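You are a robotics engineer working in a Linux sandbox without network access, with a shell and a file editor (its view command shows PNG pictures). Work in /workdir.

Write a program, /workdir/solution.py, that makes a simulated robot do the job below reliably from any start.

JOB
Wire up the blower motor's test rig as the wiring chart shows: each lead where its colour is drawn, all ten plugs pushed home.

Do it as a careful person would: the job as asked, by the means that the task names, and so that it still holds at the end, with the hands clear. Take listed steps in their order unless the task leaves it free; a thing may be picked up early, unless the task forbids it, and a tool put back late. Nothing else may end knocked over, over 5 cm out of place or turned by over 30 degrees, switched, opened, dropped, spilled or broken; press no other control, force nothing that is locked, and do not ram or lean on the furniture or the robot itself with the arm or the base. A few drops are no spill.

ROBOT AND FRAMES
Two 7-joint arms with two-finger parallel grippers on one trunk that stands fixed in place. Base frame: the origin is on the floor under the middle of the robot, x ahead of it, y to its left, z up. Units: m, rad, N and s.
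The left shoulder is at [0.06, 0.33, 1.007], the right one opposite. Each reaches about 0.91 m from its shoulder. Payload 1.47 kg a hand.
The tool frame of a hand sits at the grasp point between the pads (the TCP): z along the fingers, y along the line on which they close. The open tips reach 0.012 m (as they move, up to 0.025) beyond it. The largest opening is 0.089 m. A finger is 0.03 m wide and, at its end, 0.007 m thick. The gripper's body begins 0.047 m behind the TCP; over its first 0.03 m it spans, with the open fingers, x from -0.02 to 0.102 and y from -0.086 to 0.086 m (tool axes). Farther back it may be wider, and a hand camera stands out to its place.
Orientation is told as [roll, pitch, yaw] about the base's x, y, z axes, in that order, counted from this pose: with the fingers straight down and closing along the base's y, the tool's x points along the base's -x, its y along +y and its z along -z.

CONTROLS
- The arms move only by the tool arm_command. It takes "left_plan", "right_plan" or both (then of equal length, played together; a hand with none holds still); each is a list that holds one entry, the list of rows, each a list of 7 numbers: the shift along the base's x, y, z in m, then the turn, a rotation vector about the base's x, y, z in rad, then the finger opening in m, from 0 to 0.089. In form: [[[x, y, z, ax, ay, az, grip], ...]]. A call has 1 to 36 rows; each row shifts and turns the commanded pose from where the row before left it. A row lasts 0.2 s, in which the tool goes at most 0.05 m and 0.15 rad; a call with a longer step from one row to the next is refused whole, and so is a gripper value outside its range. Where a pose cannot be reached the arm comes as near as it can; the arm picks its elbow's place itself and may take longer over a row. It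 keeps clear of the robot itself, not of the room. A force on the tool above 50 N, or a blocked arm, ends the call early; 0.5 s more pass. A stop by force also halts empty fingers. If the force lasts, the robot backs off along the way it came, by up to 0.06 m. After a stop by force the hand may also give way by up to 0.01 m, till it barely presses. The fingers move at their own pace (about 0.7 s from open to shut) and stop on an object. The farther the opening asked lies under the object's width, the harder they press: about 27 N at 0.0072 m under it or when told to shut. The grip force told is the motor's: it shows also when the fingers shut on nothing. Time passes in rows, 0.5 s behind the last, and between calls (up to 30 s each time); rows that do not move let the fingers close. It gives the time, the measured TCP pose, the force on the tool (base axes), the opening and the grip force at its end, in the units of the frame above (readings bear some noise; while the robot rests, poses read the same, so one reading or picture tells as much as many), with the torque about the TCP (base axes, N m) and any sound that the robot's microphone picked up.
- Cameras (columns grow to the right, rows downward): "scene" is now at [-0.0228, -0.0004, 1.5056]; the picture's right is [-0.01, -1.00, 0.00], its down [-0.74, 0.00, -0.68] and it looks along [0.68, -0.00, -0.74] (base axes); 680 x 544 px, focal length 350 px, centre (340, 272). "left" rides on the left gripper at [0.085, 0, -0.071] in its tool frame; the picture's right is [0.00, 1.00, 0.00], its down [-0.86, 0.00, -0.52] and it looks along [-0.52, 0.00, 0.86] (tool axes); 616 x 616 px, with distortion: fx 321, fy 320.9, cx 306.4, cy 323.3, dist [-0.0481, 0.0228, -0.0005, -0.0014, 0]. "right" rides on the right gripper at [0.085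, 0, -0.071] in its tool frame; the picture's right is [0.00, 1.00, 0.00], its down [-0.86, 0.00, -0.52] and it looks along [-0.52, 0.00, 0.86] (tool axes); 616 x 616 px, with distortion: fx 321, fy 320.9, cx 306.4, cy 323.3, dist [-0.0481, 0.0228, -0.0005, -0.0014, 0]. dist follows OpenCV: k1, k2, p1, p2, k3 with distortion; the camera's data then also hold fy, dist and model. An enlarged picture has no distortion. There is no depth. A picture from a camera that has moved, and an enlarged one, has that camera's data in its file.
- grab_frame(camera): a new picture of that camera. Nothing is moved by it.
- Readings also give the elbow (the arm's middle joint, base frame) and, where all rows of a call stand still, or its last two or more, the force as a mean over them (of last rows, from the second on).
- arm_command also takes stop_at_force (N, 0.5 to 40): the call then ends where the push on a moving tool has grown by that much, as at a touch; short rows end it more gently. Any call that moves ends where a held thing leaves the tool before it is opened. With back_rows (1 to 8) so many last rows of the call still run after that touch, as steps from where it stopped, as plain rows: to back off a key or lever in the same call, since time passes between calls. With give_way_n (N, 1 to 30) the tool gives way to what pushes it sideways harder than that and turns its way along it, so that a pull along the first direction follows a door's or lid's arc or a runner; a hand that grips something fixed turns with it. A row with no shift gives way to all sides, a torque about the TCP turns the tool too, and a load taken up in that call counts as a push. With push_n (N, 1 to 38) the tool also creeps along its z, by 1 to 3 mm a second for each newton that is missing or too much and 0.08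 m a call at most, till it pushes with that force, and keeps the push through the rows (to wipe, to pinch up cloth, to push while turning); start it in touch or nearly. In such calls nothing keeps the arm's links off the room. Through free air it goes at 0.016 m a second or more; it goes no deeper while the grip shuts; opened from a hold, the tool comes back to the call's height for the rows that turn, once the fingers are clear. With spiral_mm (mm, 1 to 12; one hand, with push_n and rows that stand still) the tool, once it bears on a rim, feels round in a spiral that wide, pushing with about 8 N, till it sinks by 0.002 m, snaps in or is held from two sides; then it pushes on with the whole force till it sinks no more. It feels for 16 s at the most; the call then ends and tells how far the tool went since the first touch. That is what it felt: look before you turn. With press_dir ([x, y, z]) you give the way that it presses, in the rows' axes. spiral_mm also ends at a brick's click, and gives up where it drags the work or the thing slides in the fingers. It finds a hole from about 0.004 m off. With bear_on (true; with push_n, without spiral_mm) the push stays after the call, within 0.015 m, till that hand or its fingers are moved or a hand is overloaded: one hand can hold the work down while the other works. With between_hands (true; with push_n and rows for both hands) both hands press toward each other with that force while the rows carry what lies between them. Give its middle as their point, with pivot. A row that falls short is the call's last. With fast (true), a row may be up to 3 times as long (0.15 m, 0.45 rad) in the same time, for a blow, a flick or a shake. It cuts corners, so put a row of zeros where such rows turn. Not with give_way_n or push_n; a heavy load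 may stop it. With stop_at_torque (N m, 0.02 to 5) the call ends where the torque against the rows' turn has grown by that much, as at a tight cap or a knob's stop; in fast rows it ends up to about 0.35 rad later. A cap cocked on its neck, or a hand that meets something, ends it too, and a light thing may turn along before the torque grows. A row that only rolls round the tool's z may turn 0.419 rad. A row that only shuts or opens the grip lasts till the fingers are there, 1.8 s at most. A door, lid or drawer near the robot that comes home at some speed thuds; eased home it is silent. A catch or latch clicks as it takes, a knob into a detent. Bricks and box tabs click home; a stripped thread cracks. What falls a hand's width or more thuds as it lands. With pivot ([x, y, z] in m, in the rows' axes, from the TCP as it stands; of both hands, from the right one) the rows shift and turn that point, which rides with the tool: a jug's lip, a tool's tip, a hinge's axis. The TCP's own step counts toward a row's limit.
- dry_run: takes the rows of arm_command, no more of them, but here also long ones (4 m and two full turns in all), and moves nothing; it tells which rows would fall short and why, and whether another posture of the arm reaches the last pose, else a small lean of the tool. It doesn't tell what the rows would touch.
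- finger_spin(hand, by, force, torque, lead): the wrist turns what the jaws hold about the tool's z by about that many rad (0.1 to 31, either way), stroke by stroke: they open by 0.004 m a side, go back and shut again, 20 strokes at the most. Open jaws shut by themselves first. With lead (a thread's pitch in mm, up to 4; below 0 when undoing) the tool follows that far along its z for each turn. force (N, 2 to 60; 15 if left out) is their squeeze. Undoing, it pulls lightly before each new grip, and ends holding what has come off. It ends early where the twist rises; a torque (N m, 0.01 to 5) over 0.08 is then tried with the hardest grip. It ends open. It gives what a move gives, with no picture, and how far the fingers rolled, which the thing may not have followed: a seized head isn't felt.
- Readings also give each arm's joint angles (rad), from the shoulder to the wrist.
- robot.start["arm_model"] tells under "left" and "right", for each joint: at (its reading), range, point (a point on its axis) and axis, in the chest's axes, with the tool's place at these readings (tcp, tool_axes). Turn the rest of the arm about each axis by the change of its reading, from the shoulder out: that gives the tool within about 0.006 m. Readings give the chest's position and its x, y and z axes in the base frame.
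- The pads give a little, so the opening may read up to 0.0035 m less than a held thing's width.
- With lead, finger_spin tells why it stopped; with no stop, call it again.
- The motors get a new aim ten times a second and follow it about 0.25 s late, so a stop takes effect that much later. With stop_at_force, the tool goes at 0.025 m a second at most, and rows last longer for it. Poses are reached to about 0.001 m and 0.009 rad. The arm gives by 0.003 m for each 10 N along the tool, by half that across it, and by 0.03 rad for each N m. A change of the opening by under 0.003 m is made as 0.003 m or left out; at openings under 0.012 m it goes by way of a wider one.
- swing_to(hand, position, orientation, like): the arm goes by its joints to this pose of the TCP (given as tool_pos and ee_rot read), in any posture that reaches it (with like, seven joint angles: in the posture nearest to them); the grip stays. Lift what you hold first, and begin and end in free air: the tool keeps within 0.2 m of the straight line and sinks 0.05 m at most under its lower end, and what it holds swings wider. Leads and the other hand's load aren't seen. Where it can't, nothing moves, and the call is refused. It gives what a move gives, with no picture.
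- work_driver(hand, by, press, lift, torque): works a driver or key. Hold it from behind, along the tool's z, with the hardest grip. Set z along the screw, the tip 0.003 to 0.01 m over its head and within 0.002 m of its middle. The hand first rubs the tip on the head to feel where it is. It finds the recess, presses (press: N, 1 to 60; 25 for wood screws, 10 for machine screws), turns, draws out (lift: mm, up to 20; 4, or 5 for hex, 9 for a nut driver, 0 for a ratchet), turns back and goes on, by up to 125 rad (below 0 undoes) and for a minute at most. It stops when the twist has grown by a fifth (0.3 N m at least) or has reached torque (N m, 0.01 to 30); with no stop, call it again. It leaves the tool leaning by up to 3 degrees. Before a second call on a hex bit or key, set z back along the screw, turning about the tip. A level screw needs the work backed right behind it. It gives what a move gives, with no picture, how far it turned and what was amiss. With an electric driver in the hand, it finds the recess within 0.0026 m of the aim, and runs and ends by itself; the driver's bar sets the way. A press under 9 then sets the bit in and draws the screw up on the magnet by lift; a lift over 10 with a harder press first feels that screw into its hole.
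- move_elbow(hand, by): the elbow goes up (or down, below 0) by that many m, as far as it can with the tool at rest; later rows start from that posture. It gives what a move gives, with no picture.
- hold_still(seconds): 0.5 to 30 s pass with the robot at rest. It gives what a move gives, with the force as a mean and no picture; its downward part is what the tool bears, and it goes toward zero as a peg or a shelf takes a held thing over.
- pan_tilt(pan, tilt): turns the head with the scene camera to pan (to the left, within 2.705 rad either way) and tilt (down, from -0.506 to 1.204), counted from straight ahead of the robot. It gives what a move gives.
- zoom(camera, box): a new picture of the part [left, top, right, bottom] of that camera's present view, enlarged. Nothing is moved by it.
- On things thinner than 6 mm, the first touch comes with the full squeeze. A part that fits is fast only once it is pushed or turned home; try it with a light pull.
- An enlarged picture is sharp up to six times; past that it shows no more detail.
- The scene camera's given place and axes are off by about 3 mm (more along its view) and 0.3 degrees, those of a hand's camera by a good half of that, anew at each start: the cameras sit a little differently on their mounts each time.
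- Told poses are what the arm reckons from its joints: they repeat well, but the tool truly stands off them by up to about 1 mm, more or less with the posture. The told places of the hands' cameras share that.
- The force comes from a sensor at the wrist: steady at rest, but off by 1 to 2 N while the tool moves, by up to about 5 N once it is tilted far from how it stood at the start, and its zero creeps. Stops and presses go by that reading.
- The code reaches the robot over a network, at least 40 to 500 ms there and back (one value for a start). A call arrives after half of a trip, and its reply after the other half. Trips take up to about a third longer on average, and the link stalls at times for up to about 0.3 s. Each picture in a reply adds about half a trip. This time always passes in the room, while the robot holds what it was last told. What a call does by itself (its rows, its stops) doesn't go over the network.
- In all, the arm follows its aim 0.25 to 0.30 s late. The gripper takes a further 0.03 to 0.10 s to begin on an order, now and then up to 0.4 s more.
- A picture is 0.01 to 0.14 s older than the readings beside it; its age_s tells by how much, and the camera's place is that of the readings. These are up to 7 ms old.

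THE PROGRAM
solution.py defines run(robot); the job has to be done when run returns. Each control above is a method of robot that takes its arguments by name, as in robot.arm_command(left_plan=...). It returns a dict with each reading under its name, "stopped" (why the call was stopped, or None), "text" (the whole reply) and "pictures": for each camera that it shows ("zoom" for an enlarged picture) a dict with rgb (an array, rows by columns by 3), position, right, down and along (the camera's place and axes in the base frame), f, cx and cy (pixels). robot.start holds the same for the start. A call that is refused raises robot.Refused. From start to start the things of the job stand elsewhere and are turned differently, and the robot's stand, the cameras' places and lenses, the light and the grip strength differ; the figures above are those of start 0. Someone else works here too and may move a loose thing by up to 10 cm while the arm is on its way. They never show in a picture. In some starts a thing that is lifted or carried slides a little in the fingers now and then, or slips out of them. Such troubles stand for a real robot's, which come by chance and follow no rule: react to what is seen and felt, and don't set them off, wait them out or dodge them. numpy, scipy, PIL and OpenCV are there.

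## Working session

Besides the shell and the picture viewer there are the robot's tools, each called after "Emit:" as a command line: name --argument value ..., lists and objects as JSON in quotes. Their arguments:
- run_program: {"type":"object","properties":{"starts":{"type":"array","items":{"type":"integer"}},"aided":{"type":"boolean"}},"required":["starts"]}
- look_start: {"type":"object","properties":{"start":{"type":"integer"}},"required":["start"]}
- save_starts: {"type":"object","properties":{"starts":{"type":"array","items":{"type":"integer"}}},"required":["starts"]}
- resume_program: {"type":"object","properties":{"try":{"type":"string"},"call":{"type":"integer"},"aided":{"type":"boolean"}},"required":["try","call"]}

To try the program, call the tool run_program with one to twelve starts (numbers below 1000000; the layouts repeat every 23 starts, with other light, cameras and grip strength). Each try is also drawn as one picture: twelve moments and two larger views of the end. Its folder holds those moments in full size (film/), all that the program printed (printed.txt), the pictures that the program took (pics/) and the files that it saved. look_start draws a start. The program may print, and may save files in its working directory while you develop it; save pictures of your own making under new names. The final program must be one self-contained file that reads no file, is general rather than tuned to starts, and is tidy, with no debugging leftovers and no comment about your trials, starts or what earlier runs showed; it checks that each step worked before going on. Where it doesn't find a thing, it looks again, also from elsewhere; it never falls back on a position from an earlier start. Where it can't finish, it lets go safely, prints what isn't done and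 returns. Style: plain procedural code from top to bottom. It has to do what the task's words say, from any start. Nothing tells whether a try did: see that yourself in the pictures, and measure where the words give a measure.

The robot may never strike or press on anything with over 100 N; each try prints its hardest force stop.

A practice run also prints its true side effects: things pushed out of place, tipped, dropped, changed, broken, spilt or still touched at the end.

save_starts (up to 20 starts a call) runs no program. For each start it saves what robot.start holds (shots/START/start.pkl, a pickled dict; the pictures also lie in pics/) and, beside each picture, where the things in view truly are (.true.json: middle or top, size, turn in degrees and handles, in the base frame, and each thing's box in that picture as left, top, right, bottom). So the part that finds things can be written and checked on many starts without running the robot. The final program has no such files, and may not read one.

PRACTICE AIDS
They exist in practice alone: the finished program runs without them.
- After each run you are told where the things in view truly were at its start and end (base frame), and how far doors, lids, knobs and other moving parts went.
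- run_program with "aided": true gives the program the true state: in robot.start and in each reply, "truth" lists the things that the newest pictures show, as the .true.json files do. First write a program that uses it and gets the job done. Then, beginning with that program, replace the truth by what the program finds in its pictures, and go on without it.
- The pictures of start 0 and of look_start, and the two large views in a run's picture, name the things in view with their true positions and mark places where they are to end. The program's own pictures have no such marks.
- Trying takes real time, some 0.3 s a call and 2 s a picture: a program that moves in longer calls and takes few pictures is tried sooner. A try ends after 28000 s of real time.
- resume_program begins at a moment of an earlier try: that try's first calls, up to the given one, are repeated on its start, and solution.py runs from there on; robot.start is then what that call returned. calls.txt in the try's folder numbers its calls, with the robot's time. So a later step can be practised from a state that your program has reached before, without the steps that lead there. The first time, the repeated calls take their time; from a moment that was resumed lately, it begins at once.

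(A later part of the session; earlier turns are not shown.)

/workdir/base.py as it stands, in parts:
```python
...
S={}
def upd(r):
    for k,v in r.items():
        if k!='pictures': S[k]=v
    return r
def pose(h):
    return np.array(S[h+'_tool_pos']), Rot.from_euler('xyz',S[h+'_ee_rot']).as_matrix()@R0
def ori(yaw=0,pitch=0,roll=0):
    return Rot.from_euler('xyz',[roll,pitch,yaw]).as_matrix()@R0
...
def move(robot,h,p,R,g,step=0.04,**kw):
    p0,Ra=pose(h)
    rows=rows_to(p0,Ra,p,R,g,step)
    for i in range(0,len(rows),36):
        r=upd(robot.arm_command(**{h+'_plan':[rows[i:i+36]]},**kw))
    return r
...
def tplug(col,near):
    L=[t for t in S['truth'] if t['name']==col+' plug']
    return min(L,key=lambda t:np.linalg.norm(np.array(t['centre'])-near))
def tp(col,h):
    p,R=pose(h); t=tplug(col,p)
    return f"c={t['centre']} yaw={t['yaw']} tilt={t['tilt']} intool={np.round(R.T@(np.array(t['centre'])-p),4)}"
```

Emit:
resume_program --try "006_start0" --call 11 --aided true

```text
start 0: the program ran to its end; ended at 115 s after 42 calls; force stops 0; side effects: none; picture: runs/007_start0/film.png
truly, at the start (base frame, m): green test lead middle [0.66, 0.305, 0.723]; green plug middle [0.671, 0.488, 0.726], turned -4.0 degrees; green plug middle [0.647, 0.122, 0.726], turned 176.0 degrees; red test lead middle [0.563, -0.138, 0.723]; red plug middle [0.522, 0.041, 0.726], turned 13.0 degrees; red plug middle [0.604, -0.316, 0.726], turned -167.0 degrees; blue test lead middle [0.639, 0.173, 0.723]; blue plug middle [0.678, 0.352, 0.726], turned -17.0 degrees; blue plug middle [0.612, -0.009, 0.726], turned 173.0 degrees; black test lead middle [0.57, -0.241, 0.723]; black plug middle [0.548, -0.059, 0.726], turned 6.0 degrees;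 black plug middle [0.593, -0.423, 0.726], turned -173.0 degrees; yellow test lead middle [0.572, 0.251, 0.723]; yellow plug middle [0.555, 0.434, 0.726], turned 5.0 degrees; yellow plug middle [0.589, 0.069, 0.726], turned -175.0 degrees
truly, at the end (base frame, m): green test lead middle [0.66, 0.305, 0.723]; green plug middle [0.671, 0.488, 0.726], turned -4.0 degrees; green plug middle [0.647, 0.122, 0.726], turned 176.0 degrees; red test lead middle [0.563, -0.138, 0.723]; red plug middle [0.522, 0.041, 0.726], turned 13.0 degrees; red plug middle [0.604, -0.316, 0.726], turned -167.0 degrees; blue test lead middle [0.639, 0.173, 0.723]; blue plug middle [0.677, 0.352, 0.726], turned -17.0 degrees; blue plug middle [0.612, -0.009, 0.726], turned 172.0 degrees; black test lead middle [0.57, -0.241, 0.723]; black plug middle [0.548, -0.059, 0.726], turned 6.0 degrees; black plug middle [0.593, -0.423, 0.726], turned -173.0 degrees; yellow test lead middle [0.557, 0.184, 0.723]; yellow plug middle [0.667, 0.26, 0.732], turned -95.0 degrees; yellow plug middle [0.599, 0.033, 0.726], turned -138.0 degrees
0.99, 1.874, -1.042, 0.759, -2.356] None {}
     c=[0.677, 0.253, 0.766] yaw=-91.0 tilt=88 intool=[-0.0213 -0.0006  0.0344]
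pull 84.2 [0.6369, 0.2555, 0.795] [-0.015, -0.206, 0.003] F [0.0, 0.1, 0.3] T [0.0, 0.0, -0.01] g 0.0 22.3 q [-0.757, 0.81, 1.002, 1.909, -1.031, 0.766, -2.354] stopped in row 4 (left hand): the held thing left the tool; the commanded pose is now the measured one {'stopped in row 4 (left hand)': 'the held thing left the tool; the commanded pose is now the measured one'}
     c=[0.667, 0.26, 0.732] yaw=-95.0 tilt=94 intool=[-0.0166  0.0054  0.0678]
----- (0, -0.001, -0.003) spiral
c=[0.667, 0.26, 0.732] yaw=-95.0 tilt=94 intool=[-0.0126  0.0083  0.0543]
touch 88.5 [0.6579, 0.2522, 0.7826] [0.002, -0.204, 0.0] F [0.0, -0.2, 0.3] T [0.03, 0.0, 0.0] g 0.0 22.0 q [-0.674, 0.869, 0.949, 1.81, -1.049, 0.792, -2.358] None {}
     c=[0.667, 0.26, 0.732] yaw=-95.0 tilt=94 intool=[0.0013 0.0077 0.0514]
spiral 106.4 [0.6705, 0.2573, 0.7862] [0.0, -0.188, -0.004] F [-8.2, -1.2, -2.0] T [-0.02, 0.19, -0.03] g 0.0 22.1 q [-0.651, 0.89, 0.939, 1.742, -1.011, 0.829, -2.416] None {'the left tool went since the first touch': [0.0002, 0.0062, 0.0035]}
     c=[0.667, 0.26, 0.732] yaw=-95.0 tilt=94 intool=[0.0136 0.0027 0.0526]
pull 108.2 [0.6693, 0.26, 0.7904] [0.0, -0.204, -0.005] F [-0.1, 0.0, -0.1] T [0.01, -0.03, -0.01] g 0.0 21.9 q [-0.667, 0.873, 0.944, 1.765, -1.016, 0.812, -2.41] None {}
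     c=[0.667, 0.26, 0.732] yaw=-95.0 tilt=94 intool=[ 0.0141 -0.      0.0567]
pull 109.9 [0.6627, 0.2598, 0.7907] [0.0, -0.204, -0.005] F [-0.1, 0.0, 0.0] T [0.01, -0.01, -0.01] g 0.0 22.3 q [-0.681, 0.857, 0.949, 1.794, -1.016, 0.801, -2.402] None {}
     c=[0.667, 0.26, 0.732] yaw=-95.0 tilt=94 intool=[0.0077 0.0002 0.0584]
pull 111.6 [0.6572, 0.2595, 0.7905] [0.0, -0.204, -0.005] F [0.0, 0.0, 0.1] T [0.0, 0.0, -0.01] g 0.0 22.1 q [-0.693, 0.843, 0.953, 1.819, -1.018, 0.791, -2.393] None {}
     c=[0.667, 0.26, 0.732] yaw=-95.0 tilt=94 intool=[0.0023 0.0005 0.0593]
pull 113.3 [0.6512, 0.2597, 0.7905] [0.0, -0.204, -0.005] F [-0.4, 0.0, 0.0] T [0.01, -0.06, -0.01] g 0.0 22.3 q [-0.705, 0.831, 0.956, 1.845, -1.019, 0.78, -2.384] None {}
     c=[0.667, 0.26, 0.732] yaw=-95.0 tilt=94 intool=[-0.0036  0.0004  0.0605]
pull 115.0 [0.6453, 0.2597, 0.7905] [0.0, -0.204, -0.005] F [-0.1, 0.0, -0.1] T [0.02, -0.03, -0.02] g 0.0 22.2 q [-0.717, 0.815, 0.962, 1.871, -1.021, 0.77, -2.377] None {}
     c=[0.667, 0.26, 0.732] yaw=-95.0 tilt=94 intool=[-0.0094  0.0004  0.0617]
```

```bash
cd /workdir; cd $(ls -d runs/* | tail -1); sed 's/ q \[[^]]*\]//; s/; the commanded pose.*got {.*got"/ /' printed.txt
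```

```text
----- (0, 0, 0) plain
c=[0.663, 0.252, 0.764] yaw=-90.0 tilt=92 intool=[-0.0134 -0.0003  0.0246]
touch 25.5 [0.6504, 0.2527, 0.7859] [0.0, -0.208, 0.002] F [-0.1, 0.0, 0.0] T [0.01, -0.03, -0.01] g 0.012 26.6 stopped in row 5 (left hand): the force on the tool changed by as much as was asked }
     c=[0.668, 0.253, 0.764] yaw=-90.0 tilt=92 intool=[-0.0127  0.0003  0.0251]
pull 27.2 [0.6445, 0.2527, 0.7851] [0.0, -0.208, 0.002] F [0.2, -0.1, 0.1] T [0.03, 0.02, 0.0] g 0.012 27.2 None {}
     c=[0.662, 0.253, 0.763] yaw=-90.0 tilt=92 intool=[-0.0126  0.0003  0.0252]
----- (0, 0.0012, 0) plain
c=[0.662, 0.255, 0.763] yaw=-90.0 tilt=92 intool=[-0.0124  0.0004  0.0249]
touch 30.8 [0.6497, 0.2537, 0.7854] [0.0, -0.216, -0.009] F [-0.7, -1.5, 1.4] T [-0.03, -0.02, -0.07] g 0.012 26.8 stopped in row 5 (left hand): the force on the tool changed by as much as was asked }
     c=[0.668, 0.254, 0.764] yaw=-90.0 tilt=92 intool=[-0.0133  0.0005  0.0248]
pull 32.5 [0.6439, 0.2543, 0.7854] [0.0, -0.216, -0.007] F [-0.2, -0.1, 0.0] T [0.03, -0.03, 0.0] g 0.012 26.8 None {}
     c=[0.662, 0.254, 0.764] yaw=-90.0 tilt=92 intool=[-0.0131 -0.0002  0.0248]
----- (0, 0, 0.0012) plain
c=[0.662, 0.253, 0.765] yaw=-90.0 tilt=92 intool=[-0.0127  0.0002  0.025 ]
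touch 36.7 [0.6562, 0.2527, 0.7862] [0.002, -0.203, 0.0] F [2.5, -0.5, -1.1] T [0.02, -0.02, -0.02] g 0.012 27.0 stopped in row 7 (left hand): the force on the tool changed by as much as was asked }
     c=[0.674, 0.253, 0.764] yaw=-90.0 tilt=91 intool=[-0.013   0.0002  0.0253]
push 39.1 [0.6615, 0.2526, 0.7863] [0.005, -0.201, 0.0] F [-1.9, 0.5, 0.2] T [0.02, 0.1, -0.04] g 0.012 26.6 stopped in row 9 (left hand): the force on the tool changed by as much as was asked }
     c=[0.679, 0.253, 0.765] yaw=-90.0 tilt=91 intool=[-0.0129  0.0003  0.0244]
pull 40.8 [0.657, 0.2529, 0.7863] [-0.004, -0.208, 0.002] F [2.7, -0.4, -2.6] T [0.01, 0.06, -0.02] g 0.012 27.0 None {}
     c=[0.675, 0.253, 0.765] yaw=-90.0 tilt=91 intool=[-0.0132  0.0002  0.0246]
pull 42.5 [0.6499, 0.2527, 0.7867] [-0.004, -0.209, 0.002] F [0.2, -0.2, 0.0] T [0.05, 0.03, 0.0] g 0.012 27.0 None {}
     c=[0.668, 0.253, 0.765] yaw=-90.0 tilt=91 intool=[-0.0132  0.0004  0.025 ]
pull 44.2 [0.6439, 0.2528, 0.7869] [-0.004, -0.209, 0.002] F [0.1, 0.0, -0.1] T [0.02, 0.01, -0.01] g 0.012 27.3 None {}
     c=[0.662, 0.253, 0.765] yaw=-90.0 tilt=91 intool=[-0.0132  0.0003  0.0252]
----- (0, 0, -0.0012) plain
c=[0.663, 0.253, 0.762] yaw=-90.0 tilt=92 intool=[-0.0128 -0.0001  0.0246]
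touch 47.7 [0.6488, 0.2523, 0.7834] [-0.004, -0.206, 0.0] F [-0.3, -0.1, 0.2] T [0.03, 0.0, -0.01] g 0.012 26.5 stopped in row 5 (left hand): the force on the tool changed by as much as was asked }
     c=[0.666, 0.253, 0.762] yaw=-90.0 tilt=91 intool=[-0.0125  0.0008  0.0245]
pull 49.4 [0.643, 0.2527, 0.7837] [-0.004, -0.206, 0.0] F [0.2, -0.2, 0.1] T [0.03, 0.03, 0.0] g 0.012 26.9 None {}
     c=[0.661, 0.253, 0.762] yaw=-90.0 tilt=91 intool=[-0.0132  0.0004  0.0249]
----- (0, 0.002, 0) plain
c=[0.663, 0.256, 0.764] yaw=-90.0 tilt=92 intool=[-0.013   0.0006  0.025 ]
touch 52.8 [0.6485, 0.2556, 0.7851] [-0.002, -0.211, 0.0] F [-0.6, -0.2, 0.1] T [0.03, 0.0, -0.01] g 0.012 27.2 stopped in row 5 (left hand): the force on the tool changed by as much as was asked }
     c=[0.666, 0.256, 0.763] yaw=-90.0 tilt=92 intool=[-0.0125  0.0005  0.0253]
pull 54.5 [0.6426, 0.2552, 0.7859] [-0.002, -0.211, 0.0] F [0.0, -0.1, 0.1] T [0.03, -0.01, -0.01] g 0.012 27.0 None {}
     c=[0.66, 0.255, 0.764] yaw=-90.0 tilt=92 intool=[-0.0124 -0.0001  0.0251]
----- (0, 0.002, 0.001) spiral
c=[0.663, 0.255, 0.764] yaw=-90.0 tilt=92 intool=[-0.0133 -0.0002  0.0252]
touch 58.6 [0.6556, 0.2529, 0.7864] [-0.005, -0.204, -0.005] F [2.0, -2.0, -0.5] T [-0.01, -0.02, -0.07] g 0.012 27.0 stopped in row 7 (left hand): the force on the tool changed by as much as was asked }
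     c=[0.673, 0.253, 0.765] yaw=-90.0 tilt=91 intool=[-0.0127  0.0003  0.0245]
spiral 76.2 [0.6619, 0.2538, 0.7872] [-0.019, -0.178, -0.004] F [-3.6, -4.0, -8.7] T [-0.05, 0.38, -0.12] g 0.012 27.0 None {'the left tool went since the first touch': [0.0027, 0.0004, 0.0008]}
     c=[0.679, 0.253, 0.765] yaw=-90.0 tilt=90 intool=[-0.0129 -0.0003  0.0249]
pull 77.9 [0.6602, 0.2536, 0.788] [-0.024, -0.194, 0.002] F [7.2, -5.1, -12.2] T [-0.09, 0.2, -0.13] g 0.012 27.3 None {}
     c=[0.678, 0.253, 0.765] yaw=-90.0 tilt=89 intool=[-0.013 -0.     0.026]
pull 79.6 [0.6592, 0.2536, 0.7888] [-0.026, -0.209, 0.004] F [17.9, -6.3, -15.6] T [-0.13, -0.11, -0.14] g 0.012 26.8 None {}
     c=[0.677, 0.253, 0.766] yaw=-90.0 tilt=88 intool=[-0.0127  0.      0.026 ]
pull 81.3 [0.6557, 0.2539, 0.7914] [-0.028, -0.222, 0.005] F [22.1, -6.6, -13.4] T [-0.14, -0.36, -0.11] g 0.012 26.9 None {}
     c=[0.677, 0.253, 0.766] yaw=-90.0 tilt=87 intool=[-0.0152 -0.0002  0.0295]
pull 83.0 [0.6486, 0.2542, 0.7948] [-0.023, -0.223, 0.005] F [15.8, -5.3, -6.9] T [-0.11, -0.32, -0.04] g 0.012 27.4 None {}
     c=[0.677, 0.253, 0.766] yaw=-91.0 tilt=88 intool=[-0.0213 -0.0006  0.0344]
pull 84.2 [0.6369, 0.2555, 0.795] [-0.015, -0.206, 0.003] F [0.0, 0.1, 0.3] T [0.0, 0.0, -0.01] g 0.0 22.3 stopped in row 4 (left hand): the held thing left the tool; the commanded pose is now the measured one {'stopped in row 4 (left hand)': 'the held thing left the tool; the commanded pose is now the measured one'}
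     c=[0.667, 0.26, 0.732] yaw=-95.0 tilt=94 intool=[-0.0166  0.0054  0.0678]
----- (0, -0.001, -0.003) spiral
c=[0.667, 0.26, 0.732] yaw=-95.0 tilt=94 intool=[-0.0126  0.0083  0.0543]
touch 88.5 [0.6579, 0.2522, 0.7826] [0.002, -0.204, 0.0] F [0.0, -0.2, 0.3] T [0.03, 0.0, 0.0] g 0.0 22.0 None {}
     c=[0.667, 0.26, 0.732] yaw=-95.0 tilt=94 intool=[0.0013 0.0077 0.0514]
spiral 106.4 [0.6705, 0.2573, 0.7862] [0.0, -0.188, -0.004] F [-8.2, -1.2, -2.0] T [-0.02, 0.19, -0.03] g 0.0 22.1 None {'the left tool went since the first touch': [0.0002, 0.0062, 0.0035]}
     c=[0.667, 0.26, 0.732] yaw=-95.0 tilt=94 intool=[0.0136 0.0027 0.0526]
pull 108.2 [0.6693, 0.26, 0.7904] [0.0, -0.204, -0.005] F [-0.1, 0.0, -0.1] T [0.01, -0.03, -0.01] g 0.0 21.9 None {}
     c=[0.667, 0.26, 0.732] yaw=-95.0 tilt=94 intool=[ 0.0141 -0.      0.0567]
pull 109.9 [0.6627, 0.2598, 0.7907] [0.0, -0.204, -0.005] F [-0.1, 0.0, 0.0] T [0.01, -0.01, -0.01] g 0.0 22.3 None {}
     c=[0.667, 0.26, 0.732] yaw=-95.0 tilt=94 intool=[0.0077 0.0002 0.0584]
pull 111.6 [0.6572, 0.2595, 0.7905] [0.0, -0.204, -0.005] F [0.0, 0.0, 0.1] T [0.0, 0.0, -0.01] g 0.0 22.1 None {}
     c=[0.667, 0.26, 0.732] yaw=-95.0 tilt=94 intool=[0.0023 0.0005 0.0593]
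pull 113.3 [0.6512, 0.2597, 0.7905] [0.0, -0.204, -0.005] F [-0.4, 0.0, 0.0] T [0.01, -0.06, -0.01] g 0.0 22.3 None {}
     c=[0.667, 0.26, 0.732] yaw=-95.0 tilt=94 intool=[-0.0036  0.0004  0.0605]
pull 115.0 [0.6453, 0.2597, 0.7905] [0.0, -0.204, -0.005] F [-0.1, 0.0, -0.1] T [0.02, -0.03, -0.02] g 0.0 22.2 None {}
     c=[0.667, 0.26, 0.732] yaw=-95.0 tilt=94 intool=[-0.0094  0.0004  0.0617]
```

```bash
cd /workdir; cat base.py > solution.py; cat >> solution.py <<'EOF'
def drive(robot,h,sock,sign,F0,T0,pin):
    ax=np.array([1.,0,0]); last=0
    for i in range(30):
        p,R=pose(h); F=np.array(S[h+'_contact_force'])-F0; T=np.array(S[h+'_ft_torque'])-T0
        depth=(p+R@pin-sock)@ax
        r=sock+ax*max(depth,0)/2-p; M=T-np.cross(r,F); M[0]=0
        lat=F-ax*(F@ax); push=-F@ax*sign
        print(f'   {i} d={depth*1000:.1f} F={F.round(1)} M={M.round(2)}',S[h+'_ee_rot'],tplug('yellow',p)['centre'],tplug('yellow',p)['tilt'],S.get('heard'))
        if sign>0 and S.get('heard'): S['heard']=None; return True
        if sign<0 and depth<-0.004: return True
        if push>32: return False
        adv=0.0025 if np.linalg.norm(lat)<4 else 0.0005
        d=ax*adv*sign+np.clip(lat*[0,0.00015,0.00022],-0.0015,0.0015)
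        w=np.clip(0.12*np.sign(M)*np.maximum(abs(M)-0.03,0),-0.02,0.02)
        d=d-np.cross(w,r)
        S['heard']=None
        upd(robot.arm_command(left_plan=[[[*map(float,d),*map(float,w),0.]]+[[0]*7]*2]))
def run(robot):
    upd(robot.start); h='left'
    upd(robot.hold_still(seconds=0.5))
    sock=np.array([0.6905,0.2529,0.7648]); p,R=pose(h)
    pin=np.array([-0.0127,0,0.0248])+0.0235*np.array([-np.cos(0.24),0,np.sin(0.175)])
    for k,(off,dp) in enumerate([((0,0,0),0),((0,0.001,0.001),6),((0,0,-0.001),-6),((0,0,0),10)]):
        print('-----',off,dp)
        R=ori(0,-np.radians(12+dp-2)); p0=sock-[0.004,0,0]+off-R@pin
        move(robot,h,p0,R,0.0,step=0.005); move(robot,h,p0,R,0.0); print(tp('yellow',h))
        upd(robot.hold_still(seconds=0.6)); F0=np.array(S[h+'_contact_force']); T0=np.array(S[h+'_ft_torque'])
        print(drive(robot,h,sock,1,F0,T0,pin))
        if not drive(robot,h,sock,-1,F0,T0,pin): break
EOF
```

```text
(no output)
```

Emit:
resume_program --try "006_start0" --call 11 --aided true

```text
start 0: the program ran to its end; ended at 217 s after 151 calls; force stops 0; side effects: rig yellow lead a is still touched; picture: runs/008_start0/film.png
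truly, at the start (base frame, m): green test lead middle [0.66, 0.305, 0.723]; green plug middle [0.671, 0.488, 0.726], turned -4.0 degrees; green plug middle [0.647, 0.122, 0.726], turned 176.0 degrees; red test lead middle [0.563, -0.138, 0.723]; red plug middle [0.522, 0.041, 0.726], turned 13.0 degrees; red plug middle [0.604, -0.316, 0.726], turned -167.0 degrees; blue test lead middle [0.639, 0.173, 0.723]; blue plug middle [0.678, 0.352, 0.726], turned -17.0 degrees; blue plug middle [0.612, -0.009, 0.726], turned 173.0 degrees; black test lead middle [0.57, -0.241, 0.723]; black plug middle [0.548, -0.059, 0.726], turned 6.0 degrees; black plug middle [0.593, -0.423, 0.726], turned -173.0 degrees; yellow test lead middle [0.572, 0.251, 0.723]; yellow plug middle [0.555, 0.434, 0.726], turned 5.0 degrees; yellow plug middle [0.589, 0.069, 0.726], turned -175.0 degrees
truly, at the end (base frame, m): green test lead middle [0.66, 0.305, 0.723]; green plug middle [0.671, 0.488, 0.726], turned -4.0 degrees; green plug middle [0.647, 0.122, 0.726], turned 176.0 degrees; red test lead middle [0.563, -0.138, 0.723]; red plug middle [0.522, 0.041, 0.726], turned 13.0 degrees; red plug middle [0.604, -0.316, 0.726], turned -167.0 degrees; blue test lead middle [0.639, 0.173, 0.723]; blue plug middle [0.678, 0.352, 0.726], turned -17.0 degrees; blue plug middle [0.612, -0.009, 0.726], turned 171.0 degrees; black test lead middle [0.57, -0.241, 0.723]; black plug middle [0.548, -0.059, 0.726], turned 6.0 degrees; black plug middle [0.593, -0.423, 0.726], turned -173.0 degrees; yellow test lead middle [0.544, 0.181, 0.728]; yellow plug middle [0.642, 0.255, 0.76], turned -90.0 degrees; yellow plug middle [0.601, 0.034, 0.726], turned -141.0 degrees
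-0.25, -0.009] [0.667, 0.253, 0.756] 98 None
   16 d=17.9 F=[-29.    0.9  -1. ] M=[ 0.    0.15 -0.01] [0.005, -0.234, -0.009] [0.667, 0.253, 0.756] 99 None
   17 d=20.0 F=[-28.7   0.6  -2. ] M=[ 0.    0.13 -0.02] [0.002, -0.213, -0.005] [0.667, 0.253, 0.755] 101 None
   18 d=20.2 F=[-36.2   1.7   1. ] M=[0.   0.23 0.01] [0.007, -0.201, -0.003] [0.667, 0.253, 0.756] 100 None
False
   0 d=20.2 F=[-36.2   1.7   1. ] M=[0.   0.23 0.01] [0.007, -0.201, -0.003] [0.667, 0.253, 0.756] 100 None
   1 d=20.1 F=[-28.8   0.4  -1.5] M=[ 0.    0.12 -0.  ] [0.003, -0.18, -0.007] [0.667, 0.253, 0.756] 99 None
   2 d=20.1 F=[-24.   -0.3  -3.4] M=[ 0.    0.05 -0.  ] [0.003, -0.178, -0.005] [0.667, 0.253, 0.756] 99 None
   3 d=20.0 F=[-18.3  -0.8  -4.3] M=[0.   0.02 0.01] [0.004, -0.185, -0.005] [0.667, 0.253, 0.757] 99 None
   4 d=20.1 F=[-18.5  -0.8  -3.3] M=[0.   0.04 0.02] [0.004, -0.187, -0.005] [0.667, 0.253, 0.757] 99 None
   5 d=19.9 F=[-12.4  -1.3  -4.1] M=[ 0.   -0.01  0.02] [0.0, -0.19, -0.009] [0.667, 0.253, 0.757] 100 None
   6 d=19.9 F=[-13.6  -0.2  -2.6] M=[0.   0.01 0.01] [0.002, -0.19, -0.009] [0.667, 0.253, 0.757] 100 None
   7 d=19.9 F=[-7.6 -0.8 -2.4] M=[ 0.   -0.04  0.01] [0.002, -0.199, -0.003] [0.667, 0.253, 0.758] 100 None
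   8 d=20.1 F=[-3.8 -1.  -1.1] M=[ 0.   -0.05  0.03] [0.0, -0.206, 0.0] [0.667, 0.254, 0.76] 100 None
   9 d=19.4 F=[-0.4  0.3  0. ] M=[ 0.   -0.08 -0.02] [0.002, -0.211, 0.002] [0.666, 0.255, 0.761] 101 None
   10 d=17.5 F=[-0.2  0.2  0.1] M=[ 0.   -0.03 -0.02] [0.002, -0.22, 0.0] [0.664, 0.255, 0.76] 101 None
   11 d=14.5 F=[-0.2  0.1  0. ] M=[ 0.   -0.04 -0.01] [0.002, -0.22, 0.002] [0.661, 0.255, 0.76] 101 None
   12 d=12.4 F=[-0.2  0.2  0.1] M=[ 0.   -0.02 -0.01] [0.002, -0.22, 0.002] [0.659, 0.255, 0.76] 101 None
   13 d=10.0 F=[-0.1  0.1  0.1] M=[ 0.   -0.01 -0.  ] [0.002, -0.22, 0.002] [0.657, 0.255, 0.76] 101 None
   14 d=7.0 F=[-0.1  0.1  0.2] M=[ 0. -0. -0.] [0.002, -0.22, 0.002] [0.654, 0.255, 0.76] 101 None
   15 d=4.9 F=[-0.2  0.2  0.2] M=[ 0.   -0.03 -0.01] [0.002, -0.22, 0.002] [0.652, 0.255, 0.76] 101 None
   16 d=2.3 F=[-0.1  0.1  0.1] M=[ 0.   -0.02 -0.  ] [0.002, -0.22, 0.002] [0.649, 0.255, 0.76] 101 None
   17 d=-0.4 F=[-0.3  0.2  0. ] M=[ 0.   -0.05 -0.02] [0.002, -0.22, 0.002] [0.646, 0.255, 0.76] 101 None
   18 d=-2.5 F=[-0.1  0.2  0.3] M=[ 0.    0.01 -0.01] [0.002, -0.22, 0.002] [0.644, 0.255, 0.76] 101 None
   19 d=-4.8 F=[0.  0.3 0.3] M=[ 0.    0.01 -0.02] [0.002, -0.22, 0.0] [0.642, 0.255, 0.76] 101 None
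```

```bash
cd /workdir; cd $(ls -d runs/* | tail -1); cat printed.txt
```

```text
----- (0, 0, 0) 0
c=[0.663, 0.253, 0.764] yaw=-90.0 tilt=90 intool=[-0.0131  0.0001  0.0248]
   0 d=-4.7 F=[0. 0. 0.] M=[0. 0. 0.] [0.0, -0.18, 0.002] [0.663, 0.253, 0.764] 90 None
   1 d=-1.7 F=[0.2 0.1 0.2] M=[ 0.    0.05 -0.  ] [0.0, -0.18, 0.002] [0.666, 0.253, 0.764] 90 None
   2 d=0.3 F=[-0.3  0.1  0.3] M=[ 0.   -0.02 -0.  ] [0.002, -0.171, 0.001] [0.668, 0.253, 0.764] 90 None
   3 d=0.6 F=[-7.2  1.3  3.4] M=[ 0.    0.   -0.01] [0.004, -0.166, 0.002] [0.668, 0.253, 0.765] 89 None
   4 d=4.0 F=[-3.3  0.5  1.5] M=[ 0.   -0.01  0.  ] [0.002, -0.167, 0.002] [0.672, 0.253, 0.765] 89 None
   5 d=6.9 F=[-2.8 -0.1  0. ] M=[ 0.   -0.01  0.  ] [0.002, -0.166, 0.002] [0.674, 0.253, 0.765] 89 None
   6 d=9.2 F=[-2.9  0.1  1. ] M=[ 0.    0.02 -0.01] [0.002, -0.17, 0.002] [0.677, 0.253, 0.765] 89 None
   7 d=10.2 F=[-7.5  0.8  1.6] M=[ 0.   -0.04  0.  ] [0.002, -0.164, 0.002] [0.678, 0.253, 0.765] 89 None
   8 d=11.0 F=[-10.9   1.7   2.7] M=[ 0.   -0.01 -0.01] [0.003, -0.161, 0.002] [0.678, 0.253, 0.765] 89 None
   9 d=11.6 F=[-15.8   2.5   4.5] M=[ 0.   -0.02 -0.02] [0.005, -0.157, 0.002] [0.679, 0.253, 0.765] 89 None
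   10 d=11.7 F=[-13.9   1.1   2.3] M=[ 0.   -0.02 -0.01] [0.003, -0.155, 0.0] [0.679, 0.253, 0.765] 89 None
   11 d=11.8 F=[-19.6   1.8   3.4] M=[ 0.   -0.06 -0.03] [0.005, -0.148, -0.001] [0.679, 0.253, 0.765] 88 None
   12 d=16.2 F=[-14.1   0.9   0.5] M=[ 0.   -0.02 -0.01] [0.005, -0.155, -0.004] [0.683, 0.253, 0.765] 89 snap
True
   0 d=16.2 F=[-14.1   0.9   0.5] M=[ 0.   -0.02 -0.01] [0.005, -0.155, -0.004] [0.683, 0.253, 0.765] 89 None
   1 d=16.2 F=[-8.8  0.  -2.1] M=[ 0.   -0.03 -0.  ] [0.005, -0.159, -0.004] [0.683, 0.253, 0.765] 90 None
   2 d=16.2 F=[-2.1 -1.4 -6. ] M=[ 0.    0.02 -0.01] [0.003, -0.164, -0.003] [0.683, 0.253, 0.765] 90 None
   3 d=16.1 F=[-4.3 -0.9 -2.9] M=[ 0.    0.01 -0.  ] [0.003, -0.166, -0.003] [0.683, 0.253, 0.765] 90 None
   4 d=16.2 F=[ 3.4 -2.8 -6.3] M=[ 0.    0.05 -0.03] [0.0, -0.173, 0.0] [0.683, 0.253, 0.765] 90 None
   5 d=16.1 F=[ 2.2 -2.4 -4.6] M=[ 0.    0.05 -0.02] [0.0, -0.175, 0.002] [0.683, 0.253, 0.765] 90 None
   6 d=16.0 F=[ 3.8 -1.4 -3.3] M=[ 0.    0.06 -0.02] [0.0, -0.176, 0.0] [0.683, 0.253, 0.765] 91 None
   7 d=15.8 F=[ 7.2 -1.8 -3.4] M=[ 0.    0.01 -0.02] [-0.002, -0.176, 0.0] [0.683, 0.253, 0.765] 90 None
   8 d=13.9 F=[ 7.9 -2.2 -3. ] M=[ 0.    0.03 -0.02] [-0.004, -0.174, 0.002] [0.681, 0.253, 0.765] 90 None
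   9 d=9.0 F=[2.8 0.8 1.7] M=[ 0.    0.03 -0.03] [0.0, -0.175, 0.003] [0.676, 0.253, 0.765] 90 None
   10 d=6.5 F=[2.8 0.9 1.9] M=[0.   0.04 0.01] [0.0, -0.176, 0.003] [0.674, 0.253, 0.765] 90 None
   11 d=2.1 F=[0.5 0.5 2.5] M=[0.   0.05 0.  ] [0.0, -0.171, 0.002] [0.67, 0.253, 0.765] 90 pop
   12 d=-0.6 F=[ 0.2  0.  -0.1] M=[0.   0.03 0.  ] [0.0, -0.167, 0.0] [0.667, 0.253, 0.764] 90 None
   13 d=-3.1 F=[0.1 0.  0.1] M=[ 0.    0.03 -0.01] [0.0, -0.167, 0.0] [0.664, 0.253, 0.764] 90 None
   14 d=-5.5 F=[0.2 0.1 0.1] M=[ 0.    0.04 -0.01] [0.0, -0.167, 0.0] [0.662, 0.253, 0.764] 90 None
----- (0, 0.001, 0.001) 6
c=[0.664, 0.254, 0.763] yaw=-90.0 tilt=96 intool=[-0.0125  0.0003  0.0251]
   0 d=-3.6 F=[0. 0. 0.] M=[0. 0. 0.] [-0.003, -0.275, 0.004] [0.664, 0.254, 0.763] 96 None
   1 d=-1.3 F=[0.  0.1 0. ] M=[0.   0.   0.01] [-0.003, -0.275, 0.004] [0.666, 0.254, 0.763] 96 None
   2 d=0.6 F=[-1.5 -1.  -0.8] M=[0.   0.01 0.01] [-0.005, -0.274, 0.002] [0.668, 0.253, 0.763] 96 None
   3 d=2.5 F=[-2.9 -0.8 -1.6] M=[ 0.   -0.02  0.01] [-0.005, -0.27, 0.002] [0.67, 0.253, 0.763] 96 None
   4 d=3.3 F=[-8.4  0.7  2.2] M=[0.   0.02 0.01] [-0.003, -0.27, 0.004] [0.671, 0.253, 0.763] 96 None
   5 d=4.1 F=[-11.2   0.5   2.1] M=[0.   0.02 0.  ] [-0.004, -0.267, 0.002] [0.672, 0.253, 0.763] 96 None
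   6 d=4.5 F=[-17.1   1.2   4.1] M=[0.   0.01 0.  ] [-0.003, -0.262, 0.002] [0.672, 0.253, 0.763] 96 None
   7 d=4.8 F=[-16.8   0.9   2.4] M=[ 0.   -0.01 -0.01] [-0.003, -0.26, 0.002] [0.672, 0.253, 0.763] 95 None
   8 d=5.1 F=[-21.7   1.3   4.1] M=[0.   0.02 0.01] [-0.002, -0.257, 0.0] [0.672, 0.253, 0.763] 95 None
   9 d=5.2 F=[-22.7   1.4   3.4] M=[0.   0.06 0.  ] [-0.002, -0.253, 0.0] [0.673, 0.253, 0.763] 95 None
   10 d=5.6 F=[-25.7   1.9   3.3] M=[ 0.    0.09 -0.01] [0.0, -0.246, 0.0] [0.673, 0.253, 0.763] 95 None
   11 d=6.9 F=[-28.6   1.4   4.2] M=[0.   0.12 0.02] [0.002, -0.232, -0.004] [0.674, 0.253, 0.764] 94 None
   12 d=7.7 F=[-27.2   1.1   2.2] M=[0.   0.11 0.03] [-0.002, -0.224, -0.004] [0.674, 0.253, 0.764] 94 None
   13 d=9.2 F=[-28.    1.2   1.9] M=[ 0.    0.12 -0.03] [0.002, -0.211, 0.0] [0.676, 0.253, 0.764] 93 None
   14 d=17.9 F=[-12.9  -1.8  -4.2] M=[0.   0.1  0.03] [-0.005, -0.211, -0.003] [0.683, 0.253, 0.765] 92 snap
True
   0 d=17.9 F=[-12.9  -1.8  -4.2] M=[0.   0.1  0.03] [-0.005, -0.211, -0.003] [0.683, 0.253, 0.765] 92 None
   1 d=17.9 F=[-13.1  -1.6  -2.7] M=[0.   0.07 0.  ] [-0.005, -0.204, 0.0] [0.683, 0.253, 0.765] 91 None
   2 d=17.9 F=[-6.8 -2.6 -4.2] M=[0.   0.14 0.  ] [-0.007, -0.21, 0.0] [0.683, 0.253, 0.765] 91 None
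   3 d=17.9 F=[-6.5 -1.6 -3.5] M=[ 0.    0.05 -0.01] [-0.005, -0.199, 0.002] [0.683, 0.253, 0.765] 91 None
   4 d=17.9 F=[-0.3 -2.4 -5.2] M=[0.   0.04 0.02] [-0.007, -0.197, 0.0] [0.683, 0.253, 0.765] 91 None
   5 d=17.9 F=[-1.5 -2.2 -3.5] M=[0.   0.05 0.02] [-0.007, -0.199, 0.0] [0.683, 0.253, 0.765] 91 None
   6 d=17.9 F=[ 0.1 -0.9 -2.8] M=[ 0.    0.08 -0.  ] [-0.005, -0.202, 0.002] [0.683, 0.253, 0.765] 91 None
   7 d=17.9 F=[ 4.9 -1.7 -4.5] M=[0.   0.03 0.01] [-0.007, -0.202, 0.0] [0.683, 0.253, 0.765] 91 None
   8 d=17.9 F=[ 6.2 -1.7 -4. ] M=[0.   0.05 0.01] [-0.007, -0.206, 0.0] [0.683, 0.253, 0.765] 91 None
   9 d=17.8 F=[ 5.5 -1.3 -1.9] M=[0.   0.04 0.01] [0.0, -0.202, -0.002] [0.683, 0.253, 0.765] 91 None
   10 d=17.6 F=[ 8.2 -0.5 -2. ] M=[ 0.    0.05 -0.01] [0.0, -0.208, 0.002] [0.683, 0.253, 0.765] 91 None
   11 d=14.5 F=[ 8.  -0.5 -1.5] M=[ 0.    0.03 -0.01] [-0.004, -0.202, 0.005] [0.68, 0.253, 0.765] 91 None
   12 d=9.6 F=[2.6 0.8 1.1] M=[0.   0.01 0.  ] [-0.002, -0.201, 0.007] [0.675, 0.253, 0.765] 91 None
   13 d=5.1 F=[-0.7  0.8  2.9] M=[ 0.   -0.01 -0.  ] [-0.001, -0.197, 0.003] [0.671, 0.253, 0.765] 91 pop
   14 d=3.0 F=[1.6 0.1 2.8] M=[ 0.   -0.01  0.01] [-0.001, -0.199, 0.003] [0.669, 0.253, 0.765] 91 None
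   15 d=-0.3 F=[0.  0.2 0.1] M=[ 0.    0.   -0.01] [-0.002, -0.192, 0.004] [0.665, 0.253, 0.763] 90 None
   16 d=-2.5 F=[-0.1  0.2  0. ] M=[ 0.   -0.01  0.  ] [-0.002, -0.192, 0.004] [0.663, 0.253, 0.763] 90 None
   17 d=-5.2 F=[-0.1  0.  -0.1] M=[ 0.   -0.04  0.01] [-0.002, -0.192, 0.004] [0.66, 0.253, 0.764] 90 None
----- (0, 0, -0.001) -6
c=[0.662, 0.253, 0.766] yaw=-90.0 tilt=84 intool=[-0.011   0.0003  0.0243]
   0 d=-3.7 F=[0. 0. 0.] M=[0. 0. 0.] [-0.002, -0.073, 0.0] [0.662, 0.253, 0.766] 84 None
   1 d=-1.6 F=[ 0.   0.  -0.1] M=[ 0.   -0.03 -0.01] [-0.002, -0.073, 0.0] [0.664, 0.253, 0.766] 84 None
   2 d=1.2 F=[ 0.   0.1 -0.1] M=[ 0.   -0.01 -0.01] [-0.002, -0.073, 0.0] [0.667, 0.253, 0.766] 84 None
   3 d=1.4 F=[-5.1  0.8  2. ] M=[ 0.    0.01 -0.02] [0.0, -0.07, -0.002] [0.667, 0.253, 0.766] 83 None
   4 d=1.4 F=[-13.3   1.9   4.8] M=[ 0.    0.03 -0.01] [0.002, -0.063, -0.001] [0.667, 0.253, 0.766] 83 None
   5 d=5.2 F=[-5.   0.5  1.3] M=[ 0.   -0.04  0.  ] [0.0, -0.07, -0.002] [0.671, 0.253, 0.768] 83 None
   6 d=5.6 F=[-9.9  1.7  3.4] M=[ 0.   -0.03 -0.01] [0.002, -0.066, -0.002] [0.671, 0.253, 0.768] 83 None
   7 d=5.8 F=[-14.3   1.3   3.8] M=[ 0.   -0.05 -0.  ] [0.002, -0.06, -0.003] [0.671, 0.253, 0.768] 83 None
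   8 d=5.8 F=[-13.3   0.9   1.7] M=[ 0.   -0.06  0.  ] [0.0, -0.058, -0.003] [0.671, 0.253, 0.768] 83 None
   9 d=6.0 F=[-21.    2.2   4.5] M=[ 0.   -0.07 -0.01] [0.005, -0.059, -0.007] [0.671, 0.253, 0.768] 83 None
   10 d=6.1 F=[-19.9   1.8   2.7] M=[ 0.   -0.08 -0.  ] [0.005, -0.059, -0.007] [0.672, 0.253, 0.768] 83 None
   11 d=6.1 F=[-24.9   1.7   4.4] M=[ 0.   -0.12  0.01] [0.005, -0.061, -0.007] [0.672, 0.253, 0.768] 83 None
   12 d=6.3 F=[-26.1   1.8   3.5] M=[ 0.   -0.11  0.02] [0.003, -0.069, -0.007] [0.672, 0.253, 0.767] 83 None
   13 d=6.8 F=[-29.1   1.9   4.4] M=[ 0.   -0.1   0.02] [0.009, -0.075, -0.005] [0.672, 0.253, 0.767] 84 None
   14 d=7.0 F=[-28.4   1.6   1.8] M=[ 0.   -0.08  0.04] [0.003, -0.079, -0.009] [0.672, 0.253, 0.767] 84 None
   15 d=8.8 F=[-29.3   1.8   2.1] M=[ 0.   -0.1   0.01] [0.009, -0.082, -0.005] [0.672, 0.253, 0.767] 84 None
   16 d=11.0 F=[-29.8   0.9   0.9] M=[ 0.   -0.13  0.02] [0.004, -0.091, -0.003] [0.672, 0.253, 0.767] 84 None
   17 d=13.9 F=[-28.5   0.3   0.7] M=[ 0.   -0.09  0.02] [0.007, -0.105, -0.005] [0.673, 0.253, 0.767] 85 None
   18 d=18.3 F=[-24.6  -0.1  -0.6] M=[ 0.  -0.1  0. ] [0.0, -0.12, -0.004] [0.673, 0.253, 0.767] 85 None
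   19 d=19.6 F=[-28.5   0.9   1.6] M=[ 0.   -0.14  0.02] [0.004, -0.126, -0.009] [0.673, 0.253, 0.767] 85 None
   20 d=20.2 F=[-31.2   1.    1.3] M=[ 0.   -0.11  0.1 ] [0.007, -0.134, -0.005] [0.674, 0.253, 0.766] 86 None
   21 d=20.2 F=[-37.8   2.1   4. ] M=[ 0.   -0.06  0.03] [0.005, -0.136, -0.003] [0.674, 0.253, 0.766] 86 None
False
   0 d=20.2 F=[-37.8   2.1   4. ] M=[ 0.   -0.06  0.03] [0.005, -0.136, -0.003] [0.674, 0.253, 0.766] 86 None
   1 d=20.2 F=[-34.7   1.8   1.5] M=[ 0.   -0.06 -0.02] [0.005, -0.138, -0.002] [0.674, 0.253, 0.766] 86 None
   2 d=20.2 F=[-29.5  -0.2  -0.4] M=[ 0.   -0.06  0.04] [0.007, -0.145, -0.002] [0.674, 0.253, 0.766] 87 None
   3 d=20.3 F=[-21.6  -1.8  -3.4] M=[ 0.   -0.1   0.03] [0.0, -0.16, 0.0] [0.674, 0.253, 0.766] 88 None
   4 d=20.3 F=[-17.7  -1.3  -3.4] M=[ 0.   -0.08  0.01] [0.0, -0.173, 0.0] [0.674, 0.253, 0.766] 88 None
   5 d=20.0 F=[-10.4  -2.5  -6.4] M=[ 0.  -0.1 -0. ] [-0.002, -0.19, 0.002] [0.674, 0.253, 0.765] 89 None
   6 d=20.0 F=[-11.8  -1.6  -3.2] M=[ 0.   -0.07 -0.04] [-0.002, -0.202, 0.002] [0.674, 0.253, 0.765] 90 None
   7 d=20.0 F=[-7.2 -1.3 -4.2] M=[ 0.   -0.03 -0.07] [-0.003, -0.206, 0.004] [0.674, 0.253, 0.765] 90 None
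   8 d=20.0 F=[-5.8 -1.4 -3.4] M=[ 0.   -0.04 -0.07] [-0.003, -0.211, 0.004] [0.674, 0.253, 0.765] 90 None
   9 d=20.2 F=[-2.3 -2.5 -3.8] M=[ 0.   -0.05  0.03] [-0.005, -0.218, 0.0] [0.674, 0.253, 0.765] 91 None
   10 d=20.1 F=[-0.8 -3.1 -3.8] M=[ 0.   -0.06  0.03] [0.0, -0.223, -0.005] [0.674, 0.253, 0.765] 91 None
   11 d=20.1 F=[-1.4 -2.4 -3.6] M=[ 0.   -0.06  0.01] [0.001, -0.223, -0.004] [0.674, 0.253, 0.765] 91 None
   12 d=20.1 F=[ 0.4 -3.  -3. ] M=[ 0.   -0.02  0.01] [-0.002, -0.236, 0.0] [0.674, 0.253, 0.764] 92 None
   13 d=20.3 F=[-1.  -1.2 -0.5] M=[ 0.   -0.06 -0.  ] [-0.002, -0.237, 0.002] [0.674, 0.253, 0.764] 92 None
   14 d=17.0 F=[-1.3 -0.3 -0.2] M=[ 0.   -0.06 -0.02] [0.0, -0.237, 0.002] [0.67, 0.253, 0.764] 92 None
   15 d=15.0 F=[-0.2 -0.1  0.1] M=[ 0.   -0.04 -0.02] [0.0, -0.237, 0.004] [0.668, 0.253, 0.764] 92 None
   16 d=13.1 F=[-0.1  0.1  0.1] M=[ 0.   -0.03 -0.02] [0.0, -0.246, 0.004] [0.666, 0.253, 0.764] 92 None
   17 d=10.1 F=[-0.2 -0.1  0.1] M=[ 0.   -0.02 -0.02] [0.0, -0.246, 0.004] [0.664, 0.253, 0.764] 92 None
   18 d=7.4 F=[-0.2  0.   0.1] M=[ 0.   -0.03 -0.02] [0.0, -0.246, 0.004] [0.661, 0.253, 0.765] 92 None
   19 d=5.3 F=[-0.1 -0.1 -0.1] M=[ 0.   -0.04 -0.01] [0.0, -0.246, 0.004] [0.659, 0.253, 0.765] 92 None
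   20 d=2.4 F=[ 0.  -0.1  0. ] M=[ 0.   -0.01 -0.01] [0.0, -0.246, 0.004] [0.656, 0.253, 0.765] 92 None
   21 d=-0.0 F=[-0.3  0.1  0. ] M=[ 0.   -0.06 -0.02] [0.0, -0.246, 0.004] [0.653, 0.253, 0.764] 92 None
   22 d=-2.4 F=[-0.2  0.   0.2] M=[ 0.   -0.04 -0.02] [0.0, -0.246, 0.004] [0.651, 0.253, 0.764] 92 None
   23 d=-5.0 F=[-0.1 -0.1  0. ] M=[ 0.   -0.02 -0.01] [0.0, -0.246, 0.004] [0.649, 0.253, 0.764] 92 None
----- (0, 0, 0) 10
c=[0.65, 0.253, 0.758] yaw=-90.0 tilt=99 intool=[ 0.0005 -0.      0.023 ]
   0 d=-4.5 F=[0. 0. 0.] M=[0. 0. 0.] [0.0, -0.356, 0.002] [0.65, 0.253, 0.758] 99 None
   1 d=-2.0 F=[-0.1  0.1  0.1] M=[ 0.    0.   -0.01] [0.0, -0.356, 0.002] [0.652, 0.253, 0.758] 99 None
   2 d=0.4 F=[-0.2  0.2  0.1] M=[ 0.   -0.02 -0.03] [0.0, -0.356, 0.002] [0.654, 0.253, 0.758] 99 None
   3 d=2.5 F=[-0.3  0.2  0.3] M=[ 0.   -0.   -0.03] [0.0, -0.356, 0.002] [0.657, 0.253, 0.758] 99 None
   4 d=5.9 F=[-0.4  0.1  0.2] M=[ 0.   -0.04 -0.01] [0.0, -0.356, 0.002] [0.66, 0.253, 0.758] 99 None
   5 d=8.2 F=[-0.3  0.2  0.2] M=[ 0.   -0.02 -0.02] [0.0, -0.356, 0.002] [0.662, 0.253, 0.758] 99 None
   6 d=10.5 F=[-0.2  0.   0.2] M=[ 0.   -0.01  0.  ] [0.0, -0.356, 0.002] [0.665, 0.253, 0.758] 99 None
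   7 d=12.6 F=[-1.3  0.1  0.1] M=[ 0.    0.   -0.01] [0.0, -0.354, 0.002] [0.667, 0.253, 0.758] 99 None
   8 d=12.7 F=[-8.   1.1  2. ] M=[ 0.    0.04 -0.03] [0.002, -0.351, 0.0] [0.667, 0.253, 0.758] 98 None
   9 d=12.8 F=[-12.4   1.9   2.2] M=[ 0.    0.06 -0.05] [0.003, -0.346, 0.0] [0.667, 0.253, 0.757] 98 None
   10 d=12.9 F=[-18.    1.6   3.1] M=[ 0.    0.1  -0.03] [0.006, -0.335, -0.002] [0.667, 0.253, 0.757] 98 None
   11 d=12.9 F=[-21.9   2.2   3.4] M=[ 0.    0.13 -0.02] [0.009, -0.321, -0.005] [0.667, 0.253, 0.757] 97 None
   12 d=12.9 F=[-21.1   1.    1.8] M=[ 0.    0.13 -0.01] [0.005, -0.304, -0.005] [0.667, 0.253, 0.757] 96 None
   13 d=13.4 F=[-24.8   1.8   2.1] M=[ 0.    0.15 -0.03] [0.002, -0.286, -0.003] [0.667, 0.253, 0.757] 96 None
   14 d=14.8 F=[-27.9   1.9   0.8] M=[ 0.    0.14 -0.03] [0.005, -0.267, -0.007] [0.667, 0.253, 0.757] 97 None
   15 d=16.3 F=[-28.4   1.1   0.1] M=[ 0.    0.18 -0.02] [0.002, -0.25, -0.009] [0.667, 0.253, 0.756] 98 None
   16 d=17.9 F=[-29.    0.9  -1. ] M=[ 0.    0.15 -0.01] [0.005, -0.234, -0.009] [0.667, 0.253, 0.756] 99 None
   17 d=20.0 F=[-28.7   0.6  -2. ] M=[ 0.    0.13 -0.02] [0.002, -0.213, -0.005] [0.667, 0.253, 0.755] 101 None
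   18 d=20.2 F=[-36.2   1.7   1. ] M=[0.   0.23 0.01] [0.007, -0.201, -0.003] [0.667, 0.253, 0.756] 100 None
False
   0 d=20.2 F=[-36.2   1.7   1. ] M=[0.   0.23 0.01] [0.007, -0.201, -0.003] [0.667, 0.253, 0.756] 100 None
   1 d=20.1 F=[-28.8   0.4  -1.5] M=[ 0.    0.12 -0.  ] [0.003, -0.18, -0.007] [0.667, 0.253, 0.756] 99 None
   2 d=20.1 F=[-24.   -0.3  -3.4] M=[ 0.    0.05 -0.  ] [0.003, -0.178, -0.005] [0.667, 0.253, 0.756] 99 None
   3 d=20.0 F=[-18.3  -0.8  -4.3] M=[0.   0.02 0.01] [0.004, -0.185, -0.005] [0.667, 0.253, 0.757] 99 None
   4 d=20.1 F=[-18.5  -0.8  -3.3] M=[0.   0.04 0.02] [0.004, -0.187, -0.005] [0.667, 0.253, 0.757] 99 None
   5 d=19.9 F=[-12.4  -1.3  -4.1] M=[ 0.   -0.01  0.02] [0.0, -0.19, -0.009] [0.667, 0.253, 0.757] 100 None
   6 d=19.9 F=[-13.6  -0.2  -2.6] M=[0.   0.01 0.01] [0.002, -0.19, -0.009] [0.667, 0.253, 0.757] 100 None
   7 d=19.9 F=[-7.6 -0.8 -2.4] M=[ 0.   -0.04  0.01] [0.002, -0.199, -0.003] [0.667, 0.253, 0.758] 100 None
   8 d=20.1 F=[-3.8 -1.  -1.1] M=[ 0.   -0.05  0.03] [0.0, -0.206, 0.0] [0.667, 0.254, 0.76] 100 None
   9 d=19.4 F=[-0.4  0.3  0. ] M=[ 0.   -0.08 -0.02] [0.002, -0.211, 0.002] [0.666, 0.255, 0.761] 101 None
   10 d=17.5 F=[-0.2  0.2  0.1] M=[ 0.   -0.03 -0.02] [0.002, -0.22, 0.0] [0.664, 0.255, 0.76] 101 None
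   11 d=14.5 F=[-0.2  0.1  0. ] M=[ 0.   -0.04 -0.01] [0.002, -0.22, 0.002] [0.661, 0.255, 0.76] 101 None
   12 d=12.4 F=[-0.2  0.2  0.1] M=[ 0.   -0.02 -0.01] [0.002, -0.22, 0.002] [0.659, 0.255, 0.76] 101 None
   13 d=10.0 F=[-0.1  0.1  0.1] M=[ 0.   -0.01 -0.  ] [0.002, -0.22, 0.002] [0.657, 0.255, 0.76] 101 None
   14 d=7.0 F=[-0.1  0.1  0.2] M=[ 0. -0. -0.] [0.002, -0.22, 0.002] [0.654, 0.255, 0.76] 101 None
   15 d=4.9 F=[-0.2  0.2  0.2] M=[ 0.   -0.03 -0.01] [0.002, -0.22, 0.002] [0.652, 0.255, 0.76] 101 None
   16 d=2.3 F=[-0.1  0.1  0.1] M=[ 0.   -0.02 -0.  ] [0.002, -0.22, 0.002] [0.649, 0.255, 0.76] 101 None
   17 d=-0.4 F=[-0.3  0.2  0. ] M=[ 0.   -0.05 -0.02] [0.002, -0.22, 0.002] [0.646, 0.255, 0.76] 101 None
   18 d=-2.5 F=[-0.1  0.2  0.3] M=[ 0.    0.01 -0.01] [0.002, -0.22, 0.002] [0.644, 0.255, 0.76] 101 None
   19 d=-4.8 F=[0.  0.3 0.3] M=[ 0.    0.01 -0.02] [0.002, -0.22, 0.0] [0.642, 0.255, 0.76] 101 None
```

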